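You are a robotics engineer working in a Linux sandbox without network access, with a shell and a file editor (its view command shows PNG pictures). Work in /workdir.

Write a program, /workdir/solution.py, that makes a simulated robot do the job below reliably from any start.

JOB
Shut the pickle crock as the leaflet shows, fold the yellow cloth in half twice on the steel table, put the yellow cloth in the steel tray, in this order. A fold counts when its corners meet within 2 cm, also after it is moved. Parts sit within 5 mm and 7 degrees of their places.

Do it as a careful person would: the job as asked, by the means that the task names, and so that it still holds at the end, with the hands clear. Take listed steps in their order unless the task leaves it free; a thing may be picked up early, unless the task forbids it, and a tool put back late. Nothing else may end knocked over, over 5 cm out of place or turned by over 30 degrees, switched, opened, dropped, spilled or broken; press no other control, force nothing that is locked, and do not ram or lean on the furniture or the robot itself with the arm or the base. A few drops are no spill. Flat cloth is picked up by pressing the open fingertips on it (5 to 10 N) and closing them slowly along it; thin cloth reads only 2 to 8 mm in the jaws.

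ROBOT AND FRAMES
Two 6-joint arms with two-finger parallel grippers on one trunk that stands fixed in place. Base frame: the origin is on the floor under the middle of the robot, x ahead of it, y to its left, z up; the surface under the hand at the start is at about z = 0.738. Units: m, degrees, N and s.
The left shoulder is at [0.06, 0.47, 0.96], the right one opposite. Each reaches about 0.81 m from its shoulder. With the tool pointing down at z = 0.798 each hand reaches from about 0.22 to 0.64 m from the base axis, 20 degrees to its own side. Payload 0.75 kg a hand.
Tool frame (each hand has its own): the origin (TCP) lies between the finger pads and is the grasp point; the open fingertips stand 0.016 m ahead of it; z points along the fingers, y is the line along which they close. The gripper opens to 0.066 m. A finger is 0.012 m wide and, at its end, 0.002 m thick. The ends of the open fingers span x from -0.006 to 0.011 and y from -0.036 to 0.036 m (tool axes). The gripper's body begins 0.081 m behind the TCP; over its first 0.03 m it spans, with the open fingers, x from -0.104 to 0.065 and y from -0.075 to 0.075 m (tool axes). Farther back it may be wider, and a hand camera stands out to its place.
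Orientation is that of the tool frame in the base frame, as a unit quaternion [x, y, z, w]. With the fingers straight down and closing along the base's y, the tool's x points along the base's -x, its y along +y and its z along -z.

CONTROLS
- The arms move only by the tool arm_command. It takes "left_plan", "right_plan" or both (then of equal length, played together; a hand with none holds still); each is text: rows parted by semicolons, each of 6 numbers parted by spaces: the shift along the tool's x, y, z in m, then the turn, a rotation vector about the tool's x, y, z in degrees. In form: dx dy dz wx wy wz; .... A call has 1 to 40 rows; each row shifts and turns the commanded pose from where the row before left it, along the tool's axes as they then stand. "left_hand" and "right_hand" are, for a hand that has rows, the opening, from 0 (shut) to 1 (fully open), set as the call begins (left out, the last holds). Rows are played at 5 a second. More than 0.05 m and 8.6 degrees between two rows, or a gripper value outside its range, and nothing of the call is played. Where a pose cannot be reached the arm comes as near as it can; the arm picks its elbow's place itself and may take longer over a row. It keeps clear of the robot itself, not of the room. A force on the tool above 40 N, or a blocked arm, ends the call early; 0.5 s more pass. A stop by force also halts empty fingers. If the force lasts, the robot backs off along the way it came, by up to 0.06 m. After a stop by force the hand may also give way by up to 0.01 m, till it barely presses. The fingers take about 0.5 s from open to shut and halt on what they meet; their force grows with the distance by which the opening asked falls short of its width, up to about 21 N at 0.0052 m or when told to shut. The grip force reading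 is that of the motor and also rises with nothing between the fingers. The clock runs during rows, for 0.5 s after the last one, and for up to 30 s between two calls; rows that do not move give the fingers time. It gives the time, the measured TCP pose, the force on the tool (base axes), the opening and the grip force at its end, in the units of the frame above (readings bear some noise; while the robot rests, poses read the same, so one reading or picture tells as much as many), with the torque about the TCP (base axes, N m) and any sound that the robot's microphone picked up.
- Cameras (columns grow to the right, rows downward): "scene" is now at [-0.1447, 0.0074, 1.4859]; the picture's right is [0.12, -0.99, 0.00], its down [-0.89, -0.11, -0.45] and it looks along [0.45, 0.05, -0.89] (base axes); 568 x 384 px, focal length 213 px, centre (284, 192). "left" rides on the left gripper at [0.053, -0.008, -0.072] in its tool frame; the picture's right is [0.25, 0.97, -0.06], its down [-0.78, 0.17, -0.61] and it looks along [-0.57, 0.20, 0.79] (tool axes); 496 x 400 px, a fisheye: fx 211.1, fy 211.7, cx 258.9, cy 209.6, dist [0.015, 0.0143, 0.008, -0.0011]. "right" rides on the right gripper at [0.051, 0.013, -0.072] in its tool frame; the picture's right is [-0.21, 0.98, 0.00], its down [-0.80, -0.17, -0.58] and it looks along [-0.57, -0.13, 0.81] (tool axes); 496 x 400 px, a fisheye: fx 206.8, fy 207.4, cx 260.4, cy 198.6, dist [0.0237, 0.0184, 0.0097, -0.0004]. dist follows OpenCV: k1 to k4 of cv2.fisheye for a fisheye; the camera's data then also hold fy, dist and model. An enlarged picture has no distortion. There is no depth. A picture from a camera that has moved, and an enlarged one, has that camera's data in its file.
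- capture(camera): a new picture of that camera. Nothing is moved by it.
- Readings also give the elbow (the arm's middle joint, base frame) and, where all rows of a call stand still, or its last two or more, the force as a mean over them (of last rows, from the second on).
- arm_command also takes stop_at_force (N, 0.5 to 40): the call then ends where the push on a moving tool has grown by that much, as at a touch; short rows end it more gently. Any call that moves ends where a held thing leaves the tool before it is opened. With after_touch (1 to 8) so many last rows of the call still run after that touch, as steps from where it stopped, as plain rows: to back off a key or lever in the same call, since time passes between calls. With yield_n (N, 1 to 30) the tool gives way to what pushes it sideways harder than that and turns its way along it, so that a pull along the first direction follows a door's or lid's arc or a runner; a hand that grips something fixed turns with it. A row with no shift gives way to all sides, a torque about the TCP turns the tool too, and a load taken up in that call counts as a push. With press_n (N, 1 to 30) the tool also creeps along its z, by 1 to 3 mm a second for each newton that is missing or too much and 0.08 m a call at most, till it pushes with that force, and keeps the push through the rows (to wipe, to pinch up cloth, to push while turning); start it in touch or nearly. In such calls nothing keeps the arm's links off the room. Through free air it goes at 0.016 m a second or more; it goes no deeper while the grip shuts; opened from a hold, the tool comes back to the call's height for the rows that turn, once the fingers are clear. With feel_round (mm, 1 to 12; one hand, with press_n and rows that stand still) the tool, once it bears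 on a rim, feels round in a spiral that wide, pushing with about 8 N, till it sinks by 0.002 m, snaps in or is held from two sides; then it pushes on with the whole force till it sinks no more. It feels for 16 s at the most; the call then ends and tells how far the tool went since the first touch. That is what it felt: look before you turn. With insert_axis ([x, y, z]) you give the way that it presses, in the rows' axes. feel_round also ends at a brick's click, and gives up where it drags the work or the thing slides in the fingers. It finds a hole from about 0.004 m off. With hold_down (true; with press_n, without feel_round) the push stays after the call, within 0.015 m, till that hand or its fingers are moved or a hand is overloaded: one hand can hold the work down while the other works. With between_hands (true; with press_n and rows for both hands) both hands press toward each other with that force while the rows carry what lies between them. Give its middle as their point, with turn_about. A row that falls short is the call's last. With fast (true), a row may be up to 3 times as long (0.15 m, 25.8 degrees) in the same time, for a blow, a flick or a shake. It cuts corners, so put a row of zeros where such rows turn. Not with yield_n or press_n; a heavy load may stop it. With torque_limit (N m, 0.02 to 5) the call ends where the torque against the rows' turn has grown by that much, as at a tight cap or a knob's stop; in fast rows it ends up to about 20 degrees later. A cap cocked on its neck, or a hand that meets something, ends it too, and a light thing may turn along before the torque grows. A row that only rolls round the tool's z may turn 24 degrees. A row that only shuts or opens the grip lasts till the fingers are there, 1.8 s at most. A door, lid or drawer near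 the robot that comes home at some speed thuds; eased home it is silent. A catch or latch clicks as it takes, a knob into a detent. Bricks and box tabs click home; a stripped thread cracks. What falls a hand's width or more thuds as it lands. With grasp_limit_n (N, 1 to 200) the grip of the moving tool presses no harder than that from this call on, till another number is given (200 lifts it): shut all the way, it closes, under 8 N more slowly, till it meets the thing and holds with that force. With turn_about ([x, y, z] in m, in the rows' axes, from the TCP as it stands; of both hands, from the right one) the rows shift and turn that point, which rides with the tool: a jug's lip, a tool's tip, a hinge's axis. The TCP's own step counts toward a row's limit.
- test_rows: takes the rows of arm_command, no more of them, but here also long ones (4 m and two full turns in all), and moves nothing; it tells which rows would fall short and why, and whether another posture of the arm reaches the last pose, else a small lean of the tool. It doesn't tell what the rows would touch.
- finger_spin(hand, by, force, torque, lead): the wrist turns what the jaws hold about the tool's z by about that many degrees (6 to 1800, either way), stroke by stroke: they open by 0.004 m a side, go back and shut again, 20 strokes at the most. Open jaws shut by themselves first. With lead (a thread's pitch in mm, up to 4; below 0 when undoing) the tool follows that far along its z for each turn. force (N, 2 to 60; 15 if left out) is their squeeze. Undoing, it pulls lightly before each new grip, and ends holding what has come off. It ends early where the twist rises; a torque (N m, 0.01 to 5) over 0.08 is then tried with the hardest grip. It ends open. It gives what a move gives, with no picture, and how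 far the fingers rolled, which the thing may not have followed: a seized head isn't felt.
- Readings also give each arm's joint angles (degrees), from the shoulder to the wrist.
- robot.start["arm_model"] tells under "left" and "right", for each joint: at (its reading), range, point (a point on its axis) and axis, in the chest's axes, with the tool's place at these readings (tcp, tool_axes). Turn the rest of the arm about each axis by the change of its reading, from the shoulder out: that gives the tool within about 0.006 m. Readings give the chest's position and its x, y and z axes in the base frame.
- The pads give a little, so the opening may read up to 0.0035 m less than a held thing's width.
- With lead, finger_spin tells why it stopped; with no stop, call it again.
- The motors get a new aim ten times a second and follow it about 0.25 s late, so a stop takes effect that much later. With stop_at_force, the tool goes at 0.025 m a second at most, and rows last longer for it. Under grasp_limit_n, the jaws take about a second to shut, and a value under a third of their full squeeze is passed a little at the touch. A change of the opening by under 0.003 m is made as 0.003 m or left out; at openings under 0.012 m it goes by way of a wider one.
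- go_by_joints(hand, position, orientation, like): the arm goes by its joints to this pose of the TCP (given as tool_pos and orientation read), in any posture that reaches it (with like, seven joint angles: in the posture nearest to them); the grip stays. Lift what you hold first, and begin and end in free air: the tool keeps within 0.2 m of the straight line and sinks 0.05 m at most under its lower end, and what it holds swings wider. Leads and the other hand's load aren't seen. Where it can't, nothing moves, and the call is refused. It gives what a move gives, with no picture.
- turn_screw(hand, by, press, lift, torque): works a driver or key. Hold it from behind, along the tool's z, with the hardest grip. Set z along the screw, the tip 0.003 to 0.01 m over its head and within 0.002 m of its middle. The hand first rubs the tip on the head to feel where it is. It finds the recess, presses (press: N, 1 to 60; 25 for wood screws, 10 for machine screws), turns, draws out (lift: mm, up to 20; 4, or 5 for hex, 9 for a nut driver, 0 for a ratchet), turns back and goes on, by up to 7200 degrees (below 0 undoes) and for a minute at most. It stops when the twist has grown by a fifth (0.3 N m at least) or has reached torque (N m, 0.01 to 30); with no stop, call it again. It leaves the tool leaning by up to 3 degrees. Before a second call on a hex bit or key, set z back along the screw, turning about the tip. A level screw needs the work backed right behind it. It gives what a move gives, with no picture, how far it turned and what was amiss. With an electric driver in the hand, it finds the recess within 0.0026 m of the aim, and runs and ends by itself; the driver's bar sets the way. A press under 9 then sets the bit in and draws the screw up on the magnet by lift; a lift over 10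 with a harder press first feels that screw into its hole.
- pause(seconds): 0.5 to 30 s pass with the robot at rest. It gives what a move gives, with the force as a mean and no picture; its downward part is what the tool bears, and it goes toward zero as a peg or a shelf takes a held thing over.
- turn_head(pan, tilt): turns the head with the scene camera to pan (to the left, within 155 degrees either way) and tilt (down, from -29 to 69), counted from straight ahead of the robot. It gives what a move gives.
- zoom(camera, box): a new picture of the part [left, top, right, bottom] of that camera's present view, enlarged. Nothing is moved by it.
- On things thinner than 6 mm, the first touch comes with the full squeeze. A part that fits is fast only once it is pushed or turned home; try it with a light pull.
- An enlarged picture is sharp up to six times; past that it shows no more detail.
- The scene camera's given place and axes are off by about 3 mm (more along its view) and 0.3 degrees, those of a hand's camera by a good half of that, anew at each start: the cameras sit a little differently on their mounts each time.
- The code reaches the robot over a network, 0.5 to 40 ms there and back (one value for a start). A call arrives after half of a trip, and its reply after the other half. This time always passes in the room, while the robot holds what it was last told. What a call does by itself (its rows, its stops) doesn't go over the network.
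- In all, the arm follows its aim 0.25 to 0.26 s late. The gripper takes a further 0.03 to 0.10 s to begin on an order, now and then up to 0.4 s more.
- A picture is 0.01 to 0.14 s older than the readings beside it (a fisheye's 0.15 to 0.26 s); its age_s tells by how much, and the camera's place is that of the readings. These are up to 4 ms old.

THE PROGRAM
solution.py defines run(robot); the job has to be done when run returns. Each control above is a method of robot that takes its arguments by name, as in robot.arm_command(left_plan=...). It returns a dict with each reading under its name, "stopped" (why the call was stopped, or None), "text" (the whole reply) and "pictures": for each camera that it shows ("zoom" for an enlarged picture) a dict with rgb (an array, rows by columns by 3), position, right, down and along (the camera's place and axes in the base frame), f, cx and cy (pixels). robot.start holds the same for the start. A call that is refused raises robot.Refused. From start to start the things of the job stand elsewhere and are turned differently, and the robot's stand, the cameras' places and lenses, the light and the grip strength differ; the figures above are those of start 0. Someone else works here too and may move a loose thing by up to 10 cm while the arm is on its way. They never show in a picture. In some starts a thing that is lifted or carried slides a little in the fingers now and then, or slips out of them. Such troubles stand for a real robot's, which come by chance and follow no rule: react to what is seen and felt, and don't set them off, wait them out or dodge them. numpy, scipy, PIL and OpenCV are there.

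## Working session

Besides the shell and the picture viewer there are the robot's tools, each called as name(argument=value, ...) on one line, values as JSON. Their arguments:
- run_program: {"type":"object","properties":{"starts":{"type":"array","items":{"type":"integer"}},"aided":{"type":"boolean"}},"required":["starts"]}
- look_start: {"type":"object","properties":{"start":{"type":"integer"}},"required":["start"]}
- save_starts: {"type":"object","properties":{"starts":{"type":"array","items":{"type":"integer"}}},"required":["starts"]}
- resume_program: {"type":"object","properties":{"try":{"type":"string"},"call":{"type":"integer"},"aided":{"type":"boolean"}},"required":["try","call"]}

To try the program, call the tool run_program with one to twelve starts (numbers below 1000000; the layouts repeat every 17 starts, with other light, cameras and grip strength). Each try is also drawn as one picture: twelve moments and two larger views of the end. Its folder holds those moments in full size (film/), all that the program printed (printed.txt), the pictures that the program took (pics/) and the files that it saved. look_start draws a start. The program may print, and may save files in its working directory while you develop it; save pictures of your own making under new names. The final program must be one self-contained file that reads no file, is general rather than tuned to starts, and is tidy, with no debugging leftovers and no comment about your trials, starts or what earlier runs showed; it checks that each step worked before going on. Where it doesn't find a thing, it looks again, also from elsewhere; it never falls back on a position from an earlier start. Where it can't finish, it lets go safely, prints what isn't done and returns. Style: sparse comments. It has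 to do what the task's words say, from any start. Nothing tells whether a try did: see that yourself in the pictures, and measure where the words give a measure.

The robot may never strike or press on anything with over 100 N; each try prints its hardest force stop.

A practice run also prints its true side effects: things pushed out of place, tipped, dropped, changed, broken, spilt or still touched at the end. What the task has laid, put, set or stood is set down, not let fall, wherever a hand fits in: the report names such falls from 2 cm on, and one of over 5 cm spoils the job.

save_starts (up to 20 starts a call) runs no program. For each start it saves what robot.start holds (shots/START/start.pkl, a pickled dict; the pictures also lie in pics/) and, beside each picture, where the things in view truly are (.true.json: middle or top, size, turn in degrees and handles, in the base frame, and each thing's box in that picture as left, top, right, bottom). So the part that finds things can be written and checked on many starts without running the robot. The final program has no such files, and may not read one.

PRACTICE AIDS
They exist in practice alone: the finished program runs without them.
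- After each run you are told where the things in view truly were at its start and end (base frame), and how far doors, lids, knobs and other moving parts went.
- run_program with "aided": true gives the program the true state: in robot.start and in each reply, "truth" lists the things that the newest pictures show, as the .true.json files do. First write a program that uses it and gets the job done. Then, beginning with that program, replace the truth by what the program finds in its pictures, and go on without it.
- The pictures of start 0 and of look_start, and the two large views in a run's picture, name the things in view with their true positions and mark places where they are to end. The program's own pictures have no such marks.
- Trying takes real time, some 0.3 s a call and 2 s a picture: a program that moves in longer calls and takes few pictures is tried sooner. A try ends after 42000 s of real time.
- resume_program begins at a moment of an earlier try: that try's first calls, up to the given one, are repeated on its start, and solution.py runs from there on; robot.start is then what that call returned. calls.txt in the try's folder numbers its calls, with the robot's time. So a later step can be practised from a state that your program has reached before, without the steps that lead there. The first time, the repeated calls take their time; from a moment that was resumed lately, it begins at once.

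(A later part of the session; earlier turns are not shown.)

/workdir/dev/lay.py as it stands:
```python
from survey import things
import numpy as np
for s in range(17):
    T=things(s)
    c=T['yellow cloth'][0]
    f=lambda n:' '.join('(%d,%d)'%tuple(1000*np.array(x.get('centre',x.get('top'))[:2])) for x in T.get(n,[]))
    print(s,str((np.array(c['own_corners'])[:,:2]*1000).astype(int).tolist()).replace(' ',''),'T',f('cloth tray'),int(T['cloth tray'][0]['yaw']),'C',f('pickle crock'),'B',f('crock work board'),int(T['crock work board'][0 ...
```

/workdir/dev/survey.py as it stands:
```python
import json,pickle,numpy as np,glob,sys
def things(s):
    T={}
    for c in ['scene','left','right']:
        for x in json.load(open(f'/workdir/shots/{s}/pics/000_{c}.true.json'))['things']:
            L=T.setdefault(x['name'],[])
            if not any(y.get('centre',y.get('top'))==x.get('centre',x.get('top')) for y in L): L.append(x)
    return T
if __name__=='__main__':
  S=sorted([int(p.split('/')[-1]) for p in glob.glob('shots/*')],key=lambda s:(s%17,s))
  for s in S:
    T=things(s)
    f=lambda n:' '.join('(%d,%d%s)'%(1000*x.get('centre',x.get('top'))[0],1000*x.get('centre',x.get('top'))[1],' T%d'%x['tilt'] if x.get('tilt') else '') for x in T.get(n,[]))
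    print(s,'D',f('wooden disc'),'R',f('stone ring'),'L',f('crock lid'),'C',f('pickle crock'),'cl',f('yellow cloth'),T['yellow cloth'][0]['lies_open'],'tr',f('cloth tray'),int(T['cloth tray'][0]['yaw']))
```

```bash
cd /workdir/dev; cat m_scene.py; cat m_cloth.py
```

```text
# ---------------------------------------------------------------- the table

BOARD = (0.33, 0.21, 0.008)
TRAY = (0.275, 0.21, 0.022)
WORK_AREA = np.array([0.5, 0.0, 0.74])
HEAD_POSES = ((0, 52), (10, 47), (-10, 58))
CALIBRATION_POSES = (((0.35, 0.19, 1.02), -0.6, 0.0), ((0.34, 0.14, 0.93), -0.7, 0.0), ((0.47, 0.17, 0.92), -1.0, 0.4),
                     ((0.53, 0.21, 0.94), -1.6, 0.0), ((0.34, 0.33, 0.95), -0.5, 0.0))


class Bench:
    """The robot at the table. Places are in the frame of the scene camera, to which both hands are calibrated."""

    def __init__(self, robot):
        self.body = Body(robot)
        self.eyes = Eyes(robot, self.body)

    def park(self, arms=None):
        """Takes the hands up and out of the scene camera's view."""
        self.body.move({arm: [(at_height(arm.pos - 0.03 * unit(level(arm.pos - arm.shoulder)), max(arm.pos[2], 0.92)), arm.rot),
                              (np.array([0.32, 0.58 * arm.side, 1.03]), DOWN)] for arm in arms or self.body.arms},
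                       speed=0.22, rest=1)

    def survey(self):
        for pan, tilt in HEAD_POSES:
            try:
                self.park()
                self.eyes.turn_head(pan, tilt)
                wide = self.eyes.zoom(WORK_AREA, 0.68)
                self.learn_colours(wide)
                self.find_board(wide)
                self.calibrate([(*polygon_edge(box_corners(self.board, self.board_yaw, BOARD)), "light"),
                                self.cloth_edge(self.eyes.zoom(self.cloth_rim(wide).mean(0), 0.3))])
                return
            except Setback as setback:
                trouble = setback
        raise trouble

    def learn_colours(self, wide):
        pixels = wide.pixel(grid(WORK_AREA, 0, 0.25, 0.5, 0.01))
        self.bare_warm, self.bare_yellow = (np.percentile(sample(image, pixels), 33) for image in (wide.warm, wide.yellow))

    def coloured(self, view):
        return ndi.maximum_filter((view.warm > self.bare_warm + 0.3).astype(np.float32), 5)

    def find_board(self, wide):
        """The work board's size in the picture gives the table's height."""
        centre, yaw = find_rectangle(wide, WORK_AREA + BOARD[2] * UP, (0.45, 0.7), BOARD, True, self.coloured(wide))
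        x, share = fit_edges([self.eyes.zoom(centre - [0.015, 0, 0], 0.29)],
                             lambda x, view: [(*polygon_edge(box_corners(x[:3], x[3], BOARD)), "light")],
                             [*centre, yaw], [0.02, 0.02, 0.01, 0.1])
        self.board, self.board_yaw, self.table = x[:3], x[3], x[2] - BOARD[2]
        self.near_edge = self.board[0] + self.board[1] * np.tan(self.board_yaw) - BOARD[0] / 2 - 0.037
        if share < 0.4 or abs(self.table - WORK_AREA[2]) > 0.025:
            raise Setback("the work board is not in sight")

    def find_tray(self):
        rim = self.table + TRAY[2]
        wide = self.eyes.zoom(WORK_AREA, 0.68)
        centre, yaw = find_rectangle(wide, np.array([0.5, -np.sign(self.board[1]) * 0.3, rim]), (0.4, 0.4), TRAY, False,
                                     self.coloured(wide))
        x, share = fit_edges([self.eyes.zoom(centre, 0.23)],
                             lambda x, view: [(*polygon_edge(box_corners(at_height(x, rim), x[2], TRAY)), "line")],
                             [*centre[:2], yaw], [0.03, 0.03, 0.1], (6, 4, 4))
        if share < 0.3:
            raise Setback("the steel tray is not in sight")
        return at_height(x, self.table), x[2]

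    def cloth_mask(self, view):
        alike = (view.yellow > self.bare_yellow + 0.27) & (view.ruddy < 0.47) & (view.dark < 0.5)
        labels, count = ndi.label(ndi.binary_opening(alike, iterations=2))
        if not count:
            raise Setback("no yellow cloth is in sight")
        core = labels == 1 + np.bincount(labels.ravel(), (0.47 - view.ruddy).ravel())[1:].argmax()
        return ndi.binary_fill_holes(ndi.binary_dilation(core, iterations=3, mask=alike))

    def cloth_rim(self, view, height=0.002):
        contours = cv2.findContours(self.cloth_mask(view).astype(np.uint8), cv2.RETR_EXTERNAL, cv2.CHAIN_APPROX_NONE)[0]
        return view.point(max(contours, key=len)[:, 0], self.table + height)

    def cloth_edge(self, view):
        points = ndi.gaussian_filter1d(self.cloth_rim(view), 1.5, axis=0, mode="wrap")
        tangents = unit(np.roll(points, -3, 0) - np.roll(points, 3, 0))
        hit, _, good = find_edges(view, points, tangents, "yellow", 3)
        return view.point(hit, points[0, 2])[good][::10], tangents[good][::10], "yellow"

    def calibrate(self, edges):
        """Finds each arm's errors from how its camera sees edges that the scene camera has placed."""
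        arms, views = self.body.arms, []
        for pos, yaw, lean in CALIBRATION_POSES:
            self.body.move({arm: [(np.multiply(pos, [1, arm.side, 1]), attitude(yaw * arm.side, lean))] for arm in arms},
                           speed=0.22, rest=2, opening=FULL_OPENING)
            for arm in arms:
                view = self.eyes.capture(arm.name)
                view.arm, view.tool, view.basis = arm, arm.reading[0], arm.error_basis(*arm.reading)
                views.append(view)

        # The unknowns: fourteen for each arm, three for the scene camera's shift.
        mixing = {arm: np.zeros((17, 31)) for arm in arms}
        for k, arm in enumerate(arms):
            mixing[arm][:14, 14 * k:14 * k + 14] = arm.likely_errors()
            mixing[arm][14:, 28:] = 0.007 * np.eye(3)

        def model(x, view):
            view.correct(view.tool, view.basis @ mixing[view.arm] @ x)
            return edges

        def contrast(view, twist):
            view.correct(view.tool, twist)
            total = 0
            for points, tangents, kind in edges:
                at, normal = edge_normals(view, points, tangents)
                fall = sample(getattr(view, kind), at - 5 * normal) - sample(getattr(view, kind), at + 5 * normal)
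                total += np.clip(fall, 0, 0.3)[(sample(view.dark, at + 5 * normal) < 0.5) & view.shows(at)].sum()
            return total

        x = np.zeros(31)
        twists = [np.r_[0, 0, 0, turn] for turn in product(np.radians(np.arange(-6, 6.1, 1.5)), repeat=3)]
        for first, second in zip(views[:2], views[2:4]):
            twist = max(twists, key=lambda t: contrast(first, t) + contrast(second, t))
            x[:28] += np.linalg.pinv(first.basis @ mixing[first.arm][:, :28]) @ twist
        for count, reaches in ((4, (12, 8, 5)), (len(views), (12, 8, 5, 3))):
            x, share = fit_edges(views[:count], model, np.zeros(31), np.ones(31), reaches, start=x)
        dbg('calib', round(share, 2), x[28:] * 7, round(length(x), 1))
        if share < 0.25:
            raise Setback("the cameras do not agree on the table")
        for arm in arms:
            arm.errors = mixing[arm] @ x
            arm.pos, arm.rot = arm.corrected(*arm.reading)


# ---------------------------------------------------------------- the cloth

ONE_LAYER, TWO_LAYERS = (0.0012, 0.0105), (0.0025, 0.0065)
FULL_LEAN = np.radians(29)


def by_tips(tip, rot):
    """The pose that puts the fingertips' lower corners at `tip`."""
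    return tip - rot.apply([0.0025 - np.clip(0.05 * rot.apply([1, 0, 0])[2], -0.0045, 0.0045), 0, TIP]), rot


def tips_of(arm):
    return 2 * arm.pos - by_tips(arm.pos, arm.rot)[0]


def least_lean(arm, tips, yaw):
    for lean in np.linspace(0, FULL_LEAN + 0.05, 11):
        if all(arm.reaches(*by_tips(tip, attitude(yaw, lean)), 0.02) for tip in tips):
            break
    return attitude(yaw, lean)


class Outline:
    """The cloth from above. Its corners run near right, far right, far left, near left."""

    def __init__(self, corners, share=1.0):
        self.corners, self.share, self.centre = corners, share, corners.mean(0)
        along, across = [-0.5, 0.5, 0.5, -0.5] @ corners, [-0.5, -0.5, 0.5, 0.5] @ corners
        self.size = np.array([length(along), length(across)])
        self.yaw = heading(along + np.cross(across, UP))
        self.ahead, self.aside = direction(self.yaw), direction(self.yaw + np.pi / 2)

    def side(self, arm):
        return self.corners[[3, 2] if arm.side > 0 else [0, 1]]


class Cloth:
    def __init__(self, bench):
        self.bench, self.body, self.eyes = bench, bench.body, bench.eyes

    def trace(self, view, corners, reaches=(10, 6, 3)):
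        def shifted(x):
            return corners + np.c_[x.reshape(4, 2), np.zeros(4)]

        x, share = fit_edges([view], lambda x, _: [(*polygon_edge(shifted(x)), "yellow")], np.zeros(8), [0.01] * 8, reaches)
        return Outline(shifted(x), share)

    def look(self, height=0.002, depth=None):
        """With `depth`, the near end is reckoned from the far one, as the robot may hide it."""
        self.bench.park()
        view = self.eyes.zoom(self.bench.cloth_rim(self.eyes.zoom(WORK_AREA, 0.68)).mean(0), 0.32)
        rim = self.bench.cloth_rim(view, height)
        yaw = wrap(np.radians(cv2.minAreaRect(rim[:, :2].astype(np.float32))[2]), np.pi / 2)
        axes = Rot.from_euler("z", yaw).as_matrix()
        low, high = np.percentile(rim @ axes, [3, 97], axis=0)
        if depth:
            low[0] = min(low[0], high[0] - depth)
        outline = self.trace(view, box_corners(axes @ (low + high) / 2, yaw, high - low))
        if depth:
            far = outline.corners[[1, 1, 2, 2]]
            outline = Outline(far + depth * unit(outline.corners - far), outline.share)
        outline.rim = rim
        dbg('look', outline.centre[:2] * 1000, outline.size * 1000, round(np.degrees(outline.yaw), 1), round(outline.share, 2))
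        return outline

    def press(self, goals, opening, force):
        """Sets the fingertips down and rolls each hand until both of them bear alike."""
        self.body.move({arm: [(pos + 0.05 * UP, rot)] for arm, (pos, rot) in goals.items()}, opening=opening)
        self.body.settle({arm: (pos + 0.016 * UP - 0.003 * direction(arm.bearing(pos)), rot) for arm, (pos, rot) in goals.items()},
                         0.002, 4)
        free, rolls = {arm: min(arm.push, 3) for arm in goals}, {}
        for _ in range(20):
            rows = {}
            for arm, (pos, rot) in goals.items():
                push, gap, tilt = arm.push - free[arm], arm.pos[2] - pos[2], (rot * arm.rot.inv()).as_rotvec()
                if push > 5 and gap > 0.012 or length(tilt) > 0.15:
                    raise Setback("something is in the hand's way")
                step = max(gap, 0.004) * UP if push < 1 else (force - push) / 1100 * (UP + 0.7 * direction(arm.bearing(pos)))
                if arm in rolls or push > force - 1 and length(tilt[:2]) < 0.02:
                    axis = unit(np.cross(rot.apply([0, 1, 0]), UP))
                    twist = arm.torque @ axis
                    roll = rolls.setdefault(arm, np.copysign(0.008, twist))
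                    if abs(twist) < 0.25 * force * opening or abs(roll) < 0.002 or opening < 0.01:
                        continue
                    rolls[arm] = roll if roll * twist > 0 else -roll / 2
                    step, tilt = 0, rolls[arm] * axis
                rows[arm] = [(arm.aim[0] - step * k, Rot.from_rotvec(tilt * k) * arm.aim[1]) for k in (0.3, 0.7, 1, 1, 1)]
            if not rows:
                break
            self.body.send(rows)
        dbg('press', _, *[f'{(arm.pos - pos) * 1000} T{arm.torque @ unit(np.cross(rot.apply([0, 1, 0]), UP)):.2f}' for arm, (pos, rot) in goals.items()])

    def pinch(self, goals, opening, force, hold=0.0):
        self.press(goals, opening, force)
        for width in np.linspace(opening, hold, int(opening / 0.005))[1:]:
            self.body.grip(goals, width, 1)
        dbg('pinch', *[f'{arm.name} {arm.width * 1000:.1f}' for arm in goals])

    def come_over(self, goals):
        """Brings the hands in high, each from its own side."""
        self.body.move({arm: [(at_height(pos + [-0.04, 0.08 * arm.side, 0], self.bench.table + 0.2), rot),
                              (pos + [0, 0.02 * arm.side, 0.1], rot)] for arm, (pos, rot) in goals.items()}, speed=0.22)

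    def let_go(self, arms, opening):
        self.body.grip(arms, opening, 4)
        self.body.move({arm: [(arm.pos + 0.03 * UP, arm.rot), (arm.pos + [0, 0.015 * arm.side, 0.07], arm.rot)] for arm in arms},
                       speed=0.08)

    def hang_and_lay(self, goals, half, turn, sideways=0.0, slack=0.08, rise=0.0):
        """Lifts the fold line until both halves hang, then draws them out along the table."""
        middle = np.mean([pos for pos, _ in goals.values()], 0)
        start = max(self.bench.near_edge + 0.005, 0.245) - middle[0]

        def poses(pos, rot, stations):
            return [(middle + spin.apply(pos - middle) + [ahead, share * sideways, height], spin * rot)
                    for share, ahead, height in stations for spin in [Rot.from_euler("z", share * turn)]]

        def follow(*stations, **options):
            self.body.move({arm: poses(*goal, stations) for arm, goal in goals.items()}, **options)

        run = half + slack
        while run > half + 0.03 and not all(arm.reaches(*poses(*goal, [(1, start + run, 0.02)])[0]) for arm, goal in goals.items()):
            run -= 0.005
        follow((0, rise * half, half), (0, rise * half + min(start, 0) / 4, half + 0.05), (1, start, half + 0.05), speed=0.1, rest=4)
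        spy('hang', run - half)
        follow((1, start, half + 0.012), (1, start + 0.5 * run, half - 0.018), speed=0.08)
        follow((1, start + run - 0.025, 0.028), (1, start + run, 0.01), speed=0.08, rest=2)

    def far_corners(self, view, corners, spread, reaches, arms):
        """Fits the far edge, and the sides next to it, at these arms' corners."""
        def model(x, _):
            right, left = ends = corners + np.c_[x.reshape(2, 2), np.zeros(2)]
            aside, steps = unit(left - right), np.linspace(0.1, 1, 20)[:, None]
            ahead, span = np.cross(aside, UP), length(left - right) / 2 if len(arms) == 2 else 0.07
            for arm in arms:
                corner = ends[max(arm.side, 0)]
                yield corner - arm.side * span * steps * aside, 0 * steps + aside, "yellow"
                yield corner - 0.04 * steps * ahead, 0 * steps - arm.side * ahead, "yellow"

        x, share = fit_edges([view], model, np.zeros(4), [spread] * 4, reaches)
        dbg('far', x * 1000, round(share, 2))
        return corners + np.c_[x.reshape(2, 2), np.zeros(2)]

    def fold(self, outline, intake, hold):
        """Pinches the near edge at its corners, draws the cloth within reach, and lays them on the far corners."""
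        arms, table, narrow = self.body.arms, self.bench.table, outline.size[1] < 0.25
        aside = unit(outline.corners[3] - outline.corners[0])
        ahead, opening = np.cross(aside, UP), intake + 0.004

        def pose(arm, tip, ahead, roll):
            rot = attitude(heading(ahead) + arm.side * np.pi / 2, -0.42) if narrow else attitude(heading(ahead) - arm.side * np.pi / 2, 0.15)
            return by_tips(tip, Rot.from_rotvec(roll * np.cross(ahead, UP)) * rot)

        def carry(tips, ahead, *stations, speed=0.08):
            self.body.move({arm: [pose(arm, at_height(tips[arm] + on * ahead, table + up), ahead, roll) for on, up, roll in stations]
                            for arm in arms}, speed, rest=2)

        tips = {arm: outline.side(arm)[0] - 0.019 * arm.side * aside + (intake - opening / 2) * ahead for arm in arms}
        goals = {arm: pose(arm, at_height(tips[arm], table), ahead, 0.0) for arm in arms}
        self.come_over(goals)
        self.pinch(goals, opening, 11, hold)
        insets = {arm: (outline.side(arm)[0] - tips_of(arm)) @ aside for arm in arms}
        half, start = outline.size[0] / 2, np.mean(list(tips.values()), 0)
        far = max(self.bench.near_edge + 0.035, 0.33) + half
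        back = max(far - 1.42 * half, 0.26) - start[0]
        carry(tips, ahead, (0.005, 0.04, 0), (back, 0.6 * half, 0), (back, 0.9 * half, 0))
        spy('drawn')

        view = self.eyes.zoom(np.array([far, outline.centre[1], table]), 0.3)
        reach = np.percentile(self.bench.cloth_rim(view) @ ahead, 92)
        corners = outline.corners[[1, 2]]
        corners = self.far_corners(view, corners + np.outer(reach - corners @ ahead, ahead), 0.02, (20, 10, 4), arms)
        for stations in ([(-half + 0.02, half - intake - 0.01, 0), (-0.04, 0.045, 0.2)], [(0, 0.016, 0.25)]):
            aside = unit(corners[1] - corners[0])
            ahead = np.cross(aside, UP)
            tips = {arm: corners[max(arm.side, 0)] - insets[arm] * aside - (intake + 0.002) * ahead for arm in arms}
            carry(tips, ahead, *stations)
            for arm in arms if len(stations) > 1 else ():
                k = max(arm.side, 0)
                corners[k] = self.far_corners(self.eyes.zoom(corners[k], 0.09, arm), corners, 0.01, (30, 12, 5), [arm])[k]
            spy('corners', corners)
        self.body.grip(arms, 0.03)
        carry(tips, ahead, (0.02 + intake / 2, 0.018, 0.4), (0.02 + intake / 2, 0.06, 0.4), speed=0.04)
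        self.let_go(arms, 0.03)

    def turn_strip(self, strip):
        """Swings the strip round with a fingertip of each hand, and pushes its near end onto the table."""
        near = max(self.bench.near_edge + 0.025, 0.248)
        centre, turn = np.array([near + 0.14, np.clip(strip.centre[1], -0.02, 0.03), strip.centre[2]]), -1.65 - strip.yaw
        spread = 0.1 * strip.aside - 0.025 * strip.ahead

        def pose(arm, share, push=0.0):
            spin = Rot.from_euler("z", share * turn)
            tip = strip.centre + share * (centre - strip.centre) + spin.apply(arm.side * spread * (1 + 0.02 * share)) + [push, 0, 0]
            lean = Rot.from_rotvec(0.48 * direction(arm.bearing(tip) - np.pi / 2))
            return by_tips(tip, lean * spin * attitude(-0.5 * arm.side - turn / 2))

        goals = {arm: pose(arm, 0) for arm in self.body.arms}
        self.come_over(goals)
        self.press(goals, 0.004, 7)
        self.body.drag({arm: [pose(arm, share) for share in np.linspace(0, 1, 13)[1:]] + [pose(arm, 1, 0.036 - 0.024 * arm.side)]
                        for arm in goals})
        self.let_go(goals, 0.004)

    def spread_out(self, flat, end):
        """Hangs the cloth up by its near (-1) or far (1) edge, so that it falls open, and lays it down again."""
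        tips = {arm: flat.side(arm)[max(end, 0)] - 0.03 * end * flat.ahead - 0.025 * arm.side * flat.aside for arm in self.body.arms}
        goals = {arm: by_tips(tip, attitude(flat.yaw - arm.side * np.pi / 2, FULL_LEAN)) for arm, tip in tips.items()}
        self.come_over(goals)
        self.pinch(goals, 0.04, 11)
        if all(arm.width > ONE_LAYER[0] for arm in goals):
            self.hang_and_lay(goals, flat.size[0] - 0.045, -flat.yaw, slack=0.06, rise=-0.4 * end)
        self.let_go(goals, 0.04)

    def drag_into(self, packet, tray, yaw, opening=0.056, force=12, roll=0.08, lift=0.045):
        arm = self.body.right
        tip = at_height(packet.side(arm).mean(0) + (opening / 2 - 0.008) * packet.aside, self.bench.table + 0.004)
        rot = least_lean(arm, [tip, tip + 0.1 * UP], packet.yaw)
        goals = {arm: by_tips(tip, Rot.from_rotvec(roll * packet.ahead) * rot)}
        self.come_over(goals)
        self.pinch(goals, opening, force)
        self.eyes.zoom(tips_of(arm), 0.06, arm)
        spy('grasp')
        aside = direction(yaw + np.pi / 2)
        end = tray - (packet.size[1] / 2 - opening / 2 - 0.005) * aside
        self.body.move({arm: [by_tips(tip - 0.03 * packet.aside + lift * UP, rot), by_tips(tray + 0.11 * aside + lift * UP, attitude(yaw)),
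                              by_tips(tray + 0.04 * aside + lift * UP, attitude(yaw))]}, speed=0.06)
        spy('rim')
        self.body.move({arm: [by_tips(end + 0.015 * UP, attitude(yaw))]}, speed=0.06, rest=2)
        self.let_go(goals, 0.04)
```

```bash
cd /workdir/dev; cat x.py; cat t31.py; cat mk; cat dd; cat show.py; cat env.py; cat lg.py; cat rec.py; cat ids.py | head -30
```

```text
import traceback
class X:
    def __init__(s,robot):
        _G['x']=s;s.sid=_sid(robot);s.var=s.sid//17;s.r=_Rec(robot);s.B=Bench(s.r);s.b=s.B.body;s.B.survey();s.z=s.B.table;s.c=Cloth(s.B)
        s.off=s.B.board-s.r.T['crock work board']['centre']-[0,0,.004]
    def corners(s): return np.array(s.r.T['yellow cloth']['own_corners'])+s.off
    def look(s):
        s.B.eyes.zoom(np.array(s.r.T['yellow cloth']['centre'])+[0,0,.02],.3);return s.corners()
    def miss(s,tag,pairs):
        C=s.corners();dbg(tag,*[((C[i]-C[j])[:2]*1000).round().astype(int) for i,j in pairs],(C[:,2]*1000-s.z*1000).astype(int),s.r.T['yellow cloth']['lies_open'])
def spy(tag,*a):
    x=_G['x'];W=np.array([q.width*1000 for q in x.b.arms]);C=x.look()
    if tag=='corners': dbg(tag,*[I(c-C[np.argmin(length(C-c)+3*(C[:,2]-x.z))])[:2] for c in a[0]])
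    else: dbg(tag,'T',I(tips_of(x.b.left)-[0,0,x.z]),*I(C-[0,0,x.z]),W,*a)
def run(robot):
    try: main(X(robot))
    except Exception as e: dbg(" < ".join(f"{f.name}:{f.lineno}" for f in traceback.extract_tb(e.__traceback__)[::-1]),repr(e)[:150])
def I(v): return (np.array(v)*1000).round().astype(int)
def trials(x,combos,pr,sg,lean):
    c,B,b=x.c,x.B,x.b;W=lambda:np.array([a.width for a in b.arms])*1000
    for t,(hold,d) in enumerate(combos):
        C=x.look();v=unit(level(C[3]-C[2]));u=np.cross(v,UP);yaw=heading(u);u=u*sg;A=np.array([u,v,UP]).T;op=d+.004
        tips={a:at_height(max(C[i]@u,C[j]@u)*u+(C[j]@v-.019*a.side)*v-(d-op/2)*u,x.z) for a,(i,j) in pr.items()}
        if max(length(level(C[i]-C[j])) for i,j in pr.values())>.03: break
        go=lambda *st,**kw:b.move({a:[by_tips(tips[a]+on*u+up*UP,attitude(yaw-a.side*np.pi/2,lean)) for on,up in st] for a in b.arms},.08,2)
        goals={a:by_tips(tips[a],attitude(yaw-a.side*np.pi/2,lean)) for a in b.arms}
        if t==0: c.come_over(goals)
        c.pinch(goals,op,11,hold);w=W()
        for _ in range(2):
            try: go((0,.04),(-.02,.08));break
            except Setback: pass
        D=x.look();w2=W();T={a:tips_of(a) for a in b.arms}
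        try: go((-.005,.016))
        except Setback: pass
        c.let_go(goals,.03);E=x.look();o=''
        for n,(a,(i,j)) in enumerate(pr.items()):
            o+=' | w %.1f %.1f '%(w[n],w2[n])+(f'z {I(D[i,2]-T[a][2])} e {I(E[i,2]-x.z)}' if i==j else f'pre {I((C[i]-C[j])@u)} z {I(D[[i,j],2]-T[a][2])} e {I(E[[i,j],2]-x.z)}')
        dbg('T',int(hold*1000),int(d*1000),o)
def main(x):
    c,B,b=x.c,x.B,x.b;k=[0,3,5,6,10,12].index(x.sid);lean=[.15,.42][k//3]
    trials(x,[([0,.003][k%2],.023),([.003,0][k%2],.028)],{b.left:(0,0),b.right:(1,1)},-1,lean)
    c.fold(c.look(),[.04,.033][k%2],0);c.look(.004);x.miss('FOLD1',[(0,3),(1,2)])
    trials(x,product([.005,.003,0],np.roll([.023,.03,.041],k)),{b.left:(0,3),b.right:(1,2)},1,lean)
cd /workdir/dev; cat m_motion.py m_vision.py m_scene.py m_cloth.py rec.py ids.py x.py $@ > ../solution.py; python -m py_compile ../solution.py
r=$(printf %03d $1); shift; for s in "$@"; do echo "== $s"; cat /workdir/runs/${r}_*start$s/dbg.txt | sed 's/np.float64//g' | grep -v "${EX:-calib}"; done
import sys
from lg import *; from mont import mont
# show.py cols scale run:n,n,n run:n..  (n may be a-b)
F=[]
for a in sys.argv[3:]:
    r,ns=a.split(':');L=load(r)
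    for n in ns.split(','):
        lo,hi=(n.split('-')*2)[:2]
        F+=[next(iter(L[k][2]['pictures'].values()))['file'] for k in range(int(lo),int(hi)+1) if k in L and L[k][2]['pictures']]
mont(F,'/workdir/v/a.png',int(sys.argv[1]),float(sys.argv[2]))
import sys,os,time
from lg import *; from mont import mont; from survey import things
np.set_printoptions(precision=1,suppress=True,linewidth=200)
for _f in os.environ.get('MODS','m_motion m_vision m_scene').split():
    if os.path.exists(f'/workdir/dev/{_f}.py'): exec(compile(open(f'/workdir/dev/{_f}.py').read(),f'/workdir/dev/{_f}.py','exec'))
S10=[1,2,6,9,10,12,13,14,16,17,21,22]
def show(V,sets,scale=1):
    im=cv2.resize(V.rgb,None,fx=scale,fy=scale)
    for U,col in sets:
        for u in np.reshape(U,(-1,2)):
            if np.all(abs(u)<5000): cv2.circle(im,tuple((((u+.5)*scale-.5)*16).astype(int)),12,col,-1,cv2.LINE_AA,4)
    return im
def gray(a,lo,hi): return np.repeat((np.clip((a-lo)/(hi-lo),0,1)*255).astype(np.uint8)[...,None],3,2)
def dbg(*a): print(*a)
class Replay:
    """answers calls from a log, in order"""
    Refused=KeyError
    def __init__(s,r):
        s.L=load(r);s.n=0;s.start=dict(s.L[0][2]);s.start['pictures']={c:dict(p,rgb=np.array(Image.open(rundir(r)+f'/pics/000_{c}.png').convert('RGB'))) for c,p in s.start['pictures'].items()}
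    def __getattr__(s,name):
        def call(**kw):
            s.n+=1;nm,k,q=s.L[s.n];assert nm==name,(s.n,nm,name)
            return dict(q,pictures={c:pic(s.L,s.n) for c in q['pictures']})
        return call

if os.path.exists('/workdir/v/a.png'): os.remove('/workdir/v/a.png')
import pickle,glob,json,numpy as np
from PIL import Image
def rundir(r):
    r=str(r)
    if '_' in r: a,b=r.split('_'); return sorted(glob.glob(f'/workdir/runs/{int(a):03d}_*{b}'),key=len)[0]
    return sorted(glob.glob(f'/workdir/runs/{int(r):03d}_*'))[0]
def load(r):
    L={};f=open(rundir(r)+'/log.pkl','rb')
    files=sorted(glob.glob(rundir(r)+'/pics/*.png'),key=lambda p:int(p.split('/')[-1].split('_')[0]))
    files=[p for p in files if not p.split('/')[-1].startswith('000')]
    while 1:
        try: n,name,kw,q=pickle.load(f)
        except EOFError: return L
        if n>0 and name!='note':
            for c,p in q['pictures'].items():
                p['file']=files.pop(0) if files else None
        L[n]=(name,kw,q)
def pic(L,n):
    p=dict(next(iter(L[n][2]['pictures'].values())))
    p['rgb']=np.array(Image.open(p['file']).convert('RGB'));return p

np.set_printoptions(precision=1,suppress=True,linewidth=220)
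class _Rec:
    def __init__(s, robot):
        s._r = robot; s.start = robot.start; s.Refused = robot.Refused; s.n = 0; s.T = {}; _G['r'] = s
        s.f = open('log.pkl', 'wb'); s._dump('start', {}, robot.start)
    def _dump(s, name, kw, r):
        import pickle
        q = dict(r); q['pictures'] = {c: {k: v for k, v in p.items() if k != 'rgb'} for c, p in r.get('pictures', {}).items()}
        pickle.dump((s.n, name, kw, q), s.f); s.f.flush(); s.last = r
        for t in r.get('truth') or []: s.T[t['name']] = t
    def __getattr__(s, name):
        def call(**kw):
            r = getattr(s._r, name)(**kw)
            s.n += 1; s._dump(name, kw, r)
            if r.get('stopped') or 'out of reach' in r.get('text', ''): dbg('STOP', r.get('stopped') or [l for l in r['text'].split('\n') if 'reach' in l])
            return r
        return call
_G = {}
_DBG = open('dbg.txt', 'w')
def dbg(*a):
    print(_G['r'].n, *a, file=_DBG, flush=True)

_IDS={(212.6, 211.1): 0, (218.8, 213.1): 1, (237.4, 204.5): 2, (285.2, 228.5): 3, (249.6, 200.6): 4, (219.1, 212.1): 5, (224.1, 206.2): 6, (217.5, 202.3): 7, (244.3, 221.4): 8, (272.9, 214.4): 9, (219.2, 219.7): 10, (247.1, 206.8): 11, (278.4, 215.3): 12, (256.5, 208.7): 13, (217.7, 211.1): 14, (244.4, 220.4): 15, (248.3, 233.8): 16, (264.7, 213.2): 17, (227.0, 223.7): 18, (229.2, 205.6): 19, (252.0, 224.1): 20, (264.2, 217.3): 21, (227.9, 215.3): 22, (245.1, 217.8): 23, (241.7, 221.4): 24, (274.9, 210.4): 25, (270.2, 208.3): 26, (271.3, 199.4): 27, (233.3, 207.8): 28, (283.9, 198.3): 29, (260.9, 216.6): 30, (252.9, 208.0): 31, (253.6, 218.1): 32, (269.5, 205.1): 33, (258.5, 222.8): 34, (239.4, 196.8): 35, (254.1, 204.1): 36, (258.8, 214.3): 37, (278.2, 209.7): 38, (227.6, 211.6): 39, (257.2, 230.1): 40, (251.5, 202.4): 41, (253.8, 212.3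): 42, (245.5, 211.4): 43, (223.5, 227.3): 44, (229.5, 202.7): 45, (286.0, 214.7): 46, (231.6, 202.1): 47, (276.2, 221.0): 48, (274.8, 203.5): 49, (281.8, 215.5): 50, (215.9, 218.7): 51, (263.3, 196.7): 52, (215.1, 212.0): 53, (248.8, 208.9): 54, (285.0, 220.9): 55, (292.4, 209.7): 56, (286.3, 210.0): 57, (225.2, 212.4): 58, (284.0, 213.8): 59, (275.8, 207.9): 60, (271.1, 210.9): 61, (227.8, 217.7): 62, (236.7, 205.9): 63, (291.7, 206.3): 64, (262.4, 214.6): 65, (221.5, 224.6): 66, (246.9, 194.7): 67, (224.2, 217.0): 68, (240.5, 215.7): 69, (277.2, 224.4): 70, (219.6, 208.2): 71, (216.4, 203.4): 72, (288.1, 209.2): 73, (222.2, 214.9): 74, (230.0, 193.6): 75, (274.0, 215.9): 76}
def _sid(robot):
    p=robot.start["pictures"]; return _IDS.get((p["scene"]["f"],p["left"]["f"]),0)
```

```bash
cd /workdir/dev; python show.py 4 0.6 42_start3:102-116; python lay.py | head -40
```

```text
0 [[290,163],[270,-233],[568,-244],[584,153]] T (464,-397) -103 C (525,335) B (423,291) -89 D (398,345) R (528,217) (599,233) L (320,242)
1 [[306,135],[509,-113],[602,-261],[603,138]] T (442,-417) -91 C (549,316) B (446,274) -90 D (422,330) R (445,195) (554,188) L (342,228)
2 [[287,134],[271,-264],[393,-135],[582,124]] T (421,-400) -85 C (533,304) B (429,266) -92 D (351,365) R (422,167) (685,168) L (323,223)
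3 [[351,224],[387,-171],[683,-141],[644,254]] T (548,-275) -81 C (553,429) B (454,379) -85 D (399,475) R (506,306) (570,290) L (355,323)
4 [[394,175],[422,-221],[719,-196],[687,200]] T (581,-352) -100 C (576,382) B (478,330) -85 D (449,383) R (465,249) (652,248) L (379,274)
5 [[312,130],[324,-267],[622,-254],[606,143]] T (458,-400) -92 C (526,334) B (426,285) -86 D (353,369) R (469,216) (568,213) L (326,231)
6 [[380,129],[412,-267],[709,-239],[676,150]] T (577,-367) -89 C (566,339) B (468,287) -84 D (354,387) R (524,215) (597,224) L (369,231)
7 [[332,136],[366,-259],[663,-231],[626,165]] T (502,-391) -77 C (555,336) B (456,285) -85 D (340,374) R (484,213) (572,192) L (357,229)
8 [[352,189],[342,-207],[640,-211],[647,186]] T (502,-330) -88 C (586,376) B (483,334) -90 D (459,389) R (471,257) (642,259) L (379,287)
9 [[296,83],[258,-312],[555,-337],[590,59]] T (423,-456) -94 C (552,239) B (446,207) -95 D (426,297) R (441,129) (627,124) L (338,170)
10 [[281,248],[319,-146],[615,-114],[574,281]] T (457,-294) -89 C (508,462) B (411,408) -83 D (352,491) R (457,341) (591,335) L (313,350)
11 [[315,163],[285,-232],[582,-251],[609,146]] T (466,-378) -105 C  B (477,297) -94 D (419,402) R (464,201) (698,210) L (370,258)
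12 [[313,261],[285,-135],[582,-153],[607,244]] T (449,-284) -106 C (600,421) B (493,390) -96 D (475,447) R (501,300) (732,301) L (385,355)
13 [[250,122],[263,-275],[561,-261],[544,136]] T (453,-405) -96 C (495,321) B (394,275) -88 D (327,364) R (470,175) (600,150) L (292,224)
14 [[251,197],[220,-198],[517,-218],[545,178]] T (372,-345) -84 C (527,359) B (422,323) -93 D (376,424) R (636,227) (467,240) L (315,282)
15 [[240,195],[259,-201],[556,-184],[535,213]] T (423,-313) -85 C (506,396) B (404,350) -88 D (378,405) R (437,264) (518,269) L (302,300)
16 [[376,194],[355,-202],[653,-215],[670,183]] T (503,-324) -89 C (627,373) B (523,333) -91 D (464,429) R (560,260) (733,344) L (418,288)
```

View /workdir/v/a.png

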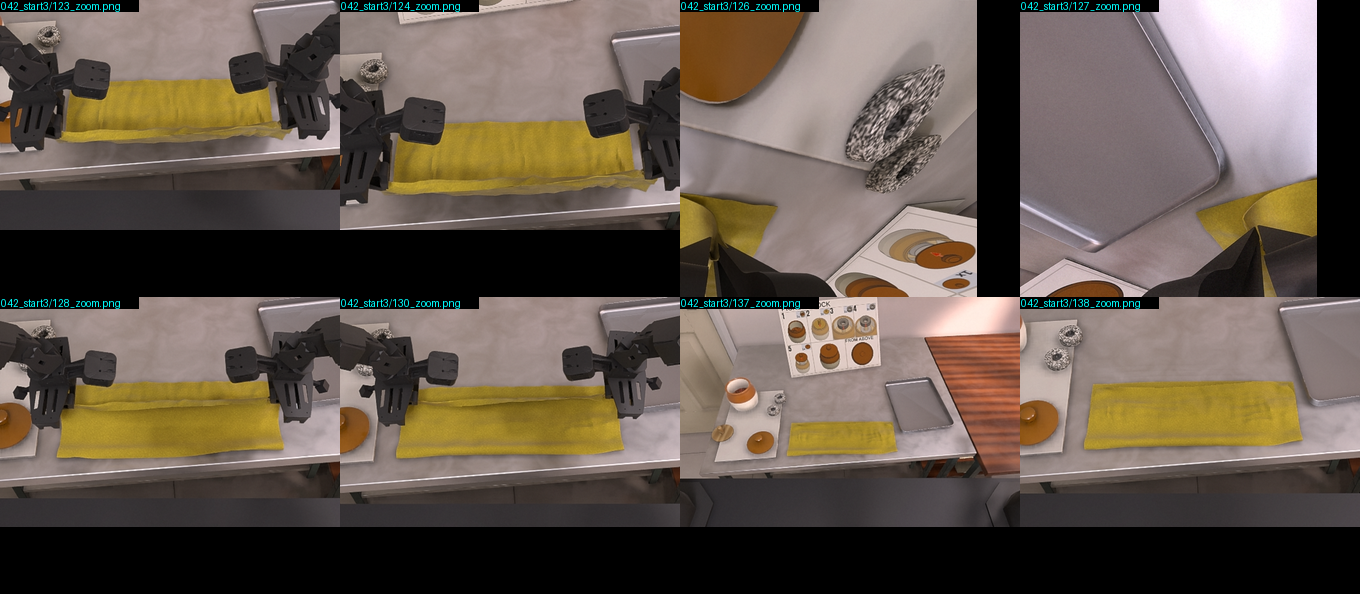

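```bash
cd /workdir/dev; EX='calib\|press\|pinch' ./dd 42 3 12 0 | cut -c1-220; python show.py 3 0.8 42_start12:101-115
```

```text
== 3
41 STOP stopped in row 1 (left hand): the held thing left the tool; the commanded pose is now the measured one
43 STOP stopped in row 3 (left hand): the held thing left the tool; the commanded pose is now the measured one
49 T 3 23  | w 4.9 2.4 z -4 e 1 | w 4.6 1.8 z 11 e 7
72 T 0 28  | w 1.8 1.8 z 10 e 4 | w 1.4 1.4 z 16 e 4
75 look [490.2  39.7] [293.5 391.5] 2.7 0.9
102 drawn T [256 207 124] [256 213 147] [ 271 -162  139] [ 461 -166    0] [453 230   1] [2.1 1.8]
103 far [-4.6 -7.6  3.5 -7.5] 0.64
105 far [16.6  1.1 -1.1  0.8] 1.0
106 far [ 1.2  2.6 -3.8 -0.1] 1.0
107 corners [8 3] [4 2]
109 corners [8 3] [3 2]
116 look [385.4  32.4] [145.3 392.4] 0.9 0.9
116 FOLD1 [-12  -7] [-3 10] [2 2 0 1] 0.51
134 STOP stopped in row 1 (right hand): the held thing left the tool; the commanded pose is now the measured one
135 STOP stopped in row 4 (left hand): the held thing left the tool; the commanded pose is now the measured one
141 T 5 41  | w 6.3 4.9 pre -12 z [ 27 -15] e [14  0] | w 5.3 4.9 pre -3 z [-70 -68] e [2 4]
161 T 5 23  | w 4.6 4.2 pre 0 z [ 28 -18] e [14  0] | w 4.2 4.6 pre 5 z [ -8 -69] e [0 0]
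== 12
44 STOP stopped in row 1 (left hand): the held thing left the tool; the commanded pose is now the measured one
51 T 3 23  | w 3.5 3.5 z -70 e 2 | w 2.0 2.0 z -65 e 5
68 STOP stopped in row 1 (left hand): the held thing left the tool; the commanded pose is now the measured one
76 T 0 28  | w 1.4 1.4 z 14 e 5 | w 1.2 1.2 z 8 e 15
79 look [419.9  69.2] [299.5 399.5] -2.3 0.88
101 drawn T [270 258 127] [266 274 136] [ 248 -112  142] [ 454 -136    0] [473 262   1] [1.7 1.7]
102 far [-0.2  7.1 -0.2  0. ] 0.4
104 far [15.4 -0.3  5.7 -2.5] 1.0
105 far [ 1.3 -7.2 -4.9  0.2] 1.0
106 corners [10  2] [9 4]
108 corners [9 2] [8 4]
115 look [392.2  68.4] [148.6 403. ] -3.3 0.92
115 FOLD1 [-30   1] [-17  12] [4 7 0 1] 0.53
== 0
42 STOP stopped in row 1 (left hand): the held thing left the tool; the commanded pose is now the measured one
43 STOP stopped in row 1 (left hand): the held thing left the tool; the commanded pose is now the measured one
50 T 0 23  | w 0.0 0.0 z -69 e 2 | w 7.6 1.9 z 8 e 10
69 STOP stopped in row 1 (left hand): the held thing left the tool; the commanded pose is now the measured one
71 STOP stopped in row 3 (right hand): the held thing left the tool; the commanded pose is now the measured one
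77 T 3 28  | w 3.5 2.7 z 2 e 2 | w 3.8 2.4 z 19 e 14
80 look [403.4 -51.9] [298.  397.1] -5.0 0.87
110 STOP stopped in row 1 (left hand): the held thing left the tool; the commanded pose is now the measured one
113 drawn T [281 139 126] [280 151 141] [ 241 -229  135] [ 428 -258    1] [471 137   1] [1.9 2.4]
114 far [-3.3 -3.8  0.4 -6.9] 0.85
116 far [ 7.8 -0.7  1.3  0.9] 1.0
117 far [ 3.5  0.  -2.8  0.3] 1.0
118 corners [7 0] [4 3]
120 corners [3 0] [4 3]
127 look [373.  -52.6] [146.4 397.4] -7.5 0.99
127 FOLD1 [-23  -5] [-19  11] [14 13  1  1] 0.52
145 STOP stopped in row 3 (left hand): the held thing left the tool; the commanded pose is now the measured one
151 T 5 23  | w 6.7 5.4 pre -22 z [-69 -72] e [4 1] | w 4.9 4.6 pre -20 z [-61 -75] e [15  1]
167 STOP stopped in row 4 (right hand): the held thing left the tool; the commanded pose is now the measured one
173 T 5 30  | w 2.7 5.4 pre -22 z [ 19 -71] e [19  1] | w 10.8 4.1 pre -16 z [  7 -64] e [22  8]
192 STOP stopped in row 1 (left hand): the held thing left the tool; the commanded pose is now the measured one
193 STOP stopped in row 4 (right hand): the held thing left the tool; the commanded pose is now the measured one
199 T 5 41  | w 6.2 5.1 pre -18 z [33 -2] e [32  6] | w 10.3 4.9 pre -5 z [19 -7] e [24  2]
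```

View /workdir/v/a.png

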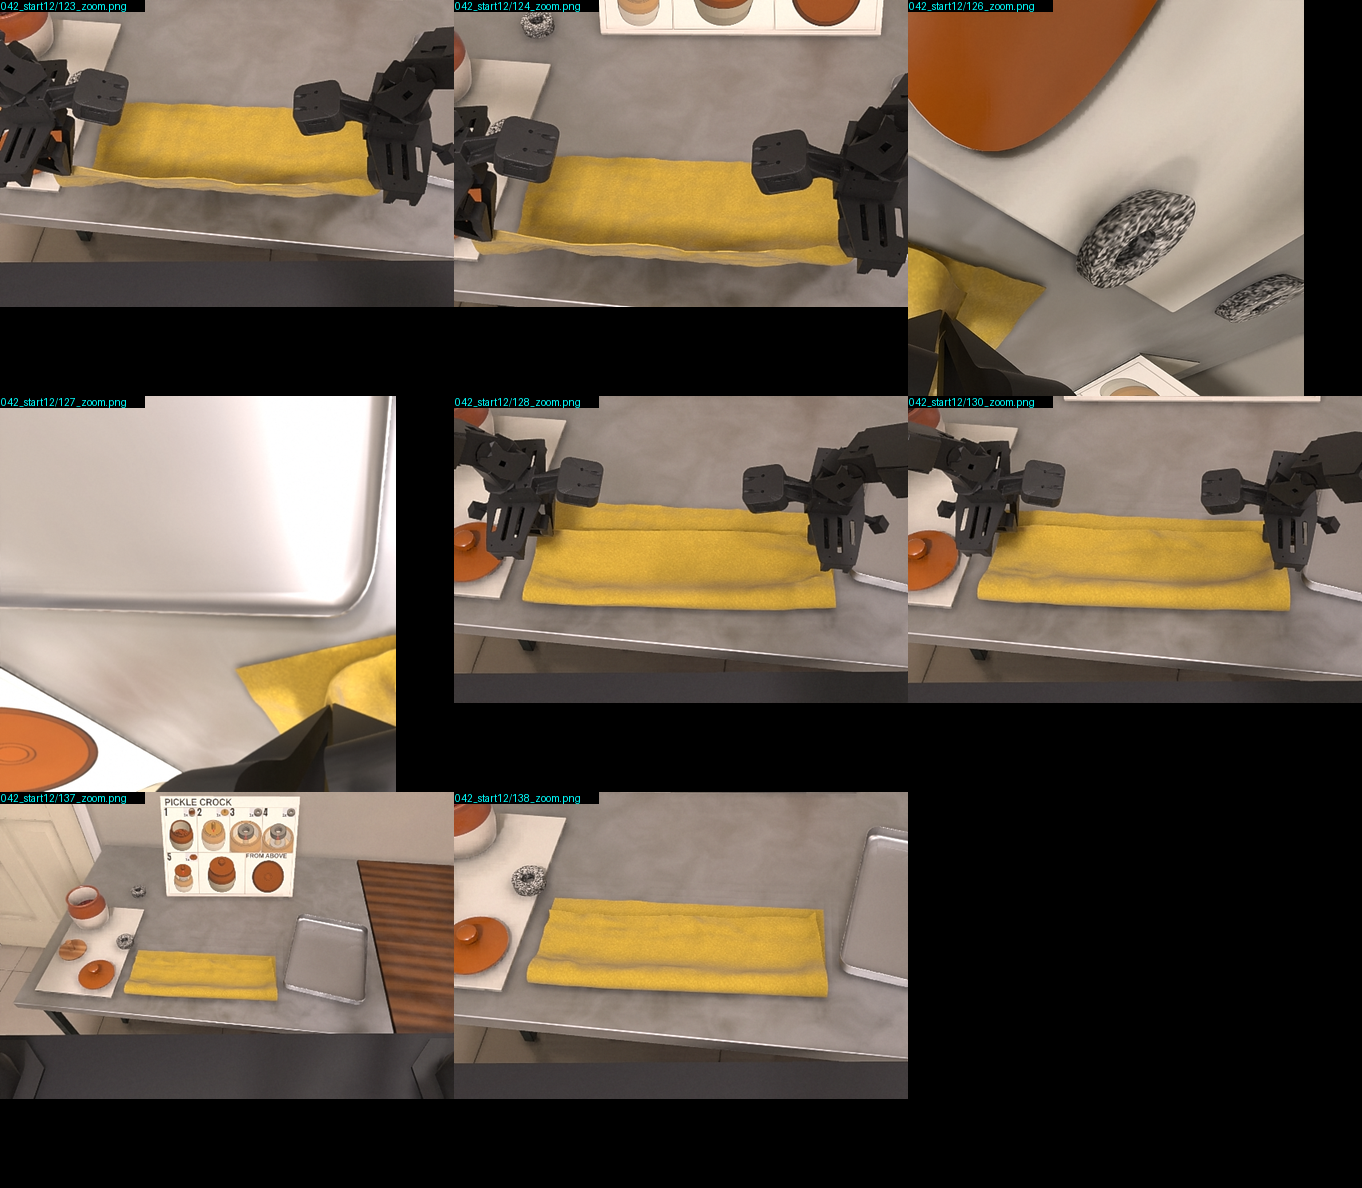

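```bash
cd /workdir/dev; python show.py 4 0.62 7:34,40,46 13:10,23,36,44 14:5,8 10_start16:5 10_start6:5 10_start9:5
```

```text
(no output)
```

View /workdir/v/a.png

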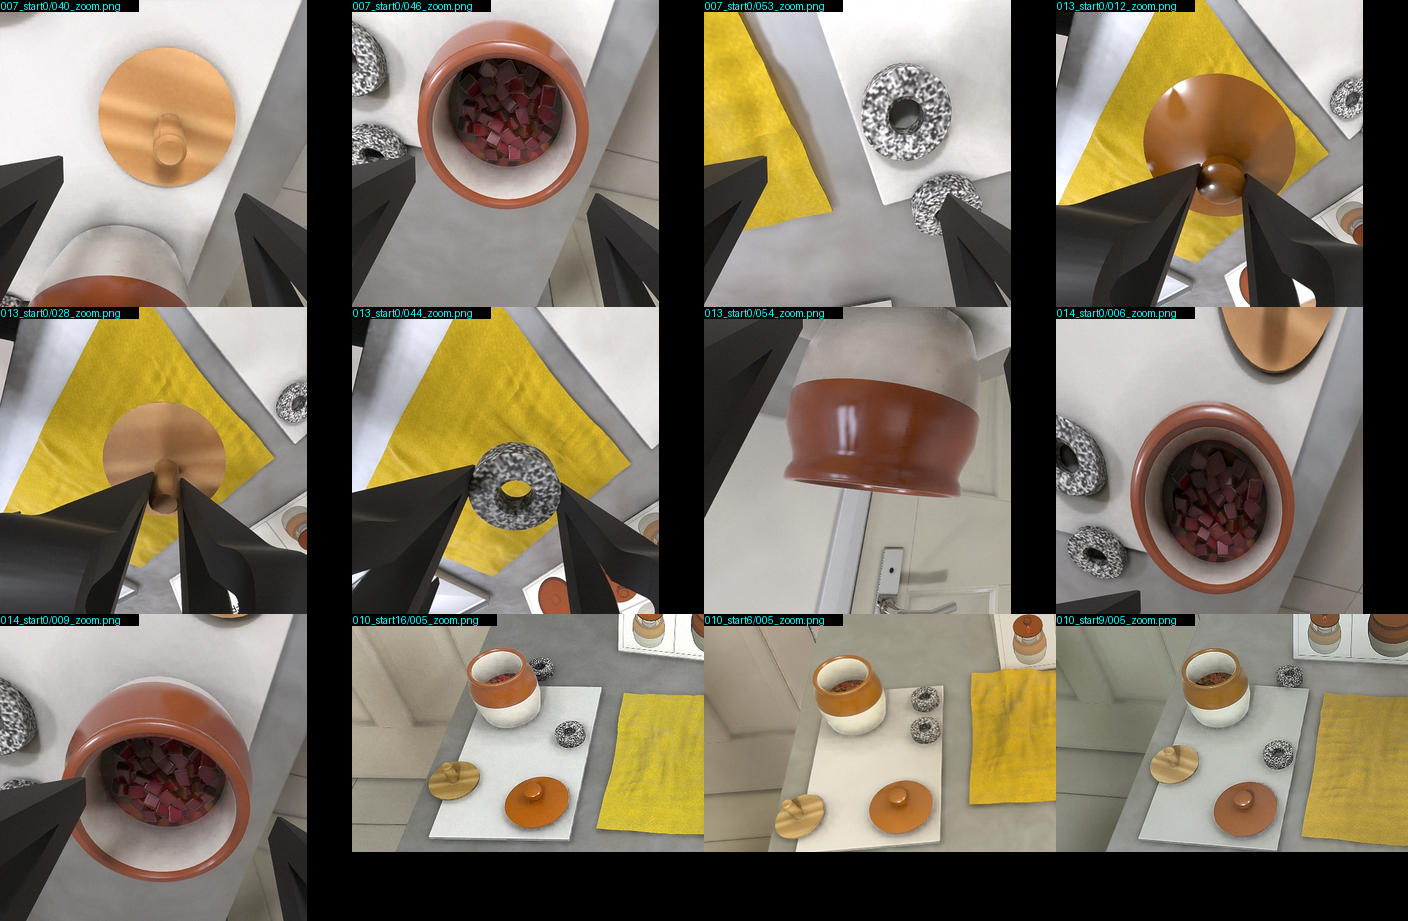

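```bash
cd /workdir/dev; cat survey.py | head -20; cat > /tmp/q.py <<'E'
from env import *
for s in range(17):
    T={}
    for k in range(s,77,17):
        for t in things(k): T.setdefault(t['name'],[]).append(t)
    if s==0:
        for n in T: print(T[n][0])
    l=T.get('pickle crock leaflet',[None])[0]
    if l: print(s,np.array(l['centre'])*1000,l.get('turn'),l.get('turn_deg'),[tuple((np.array(r['centre'][:2])*1000).astype(int).tolist()) for r in T['stone ring'][:2]])
E
cp /tmp/q.py q.py; python q.py 2>&1 | cut -c1-420
```

```text
import json,pickle,numpy as np,glob,sys
def things(s):
    T={}
    for c in ['scene','left','right']:
        for x in json.load(open(f'/workdir/shots/{s}/pics/000_{c}.true.json'))['things']:
            L=T.setdefault(x['name'],[])
            if not any(y.get('centre',y.get('top'))==x.get('centre',x.get('top')) for y in L): L.append(x)
    return T
if __name__=='__main__':
  S=sorted([int(p.split('/')[-1]) for p in glob.glob('shots/*')],key=lambda s:(s%17,s))
  for s in S:
    T=things(s)
    f=lambda n:' '.join('(%d,%d%s)'%(1000*x.get('centre',x.get('top'))[0],1000*x.get('centre',x.get('top'))[1],' T%d'%x['tilt'] if x.get('tilt') else '') for x in T.get(n,[]))
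    print(s,'D',f('wooden disc'),'R',f('stone ring'),'L',f('crock lid'),'C',f('pickle crock'),'cl',f('yellow cloth'),T['yellow cloth'][0]['lies_open'],'tr',f('cloth tray'),int(T['cloth tray'][0]['yaw']))
Traceback (most recent call last):
  File "/workdir/dev/q.py", line 5, in <module>
    for t in things(k): T.setdefault(t['name'],[]).append(t)
                                     ~^^^^^^^^
TypeError: string indices must be integers, not 'str'
```

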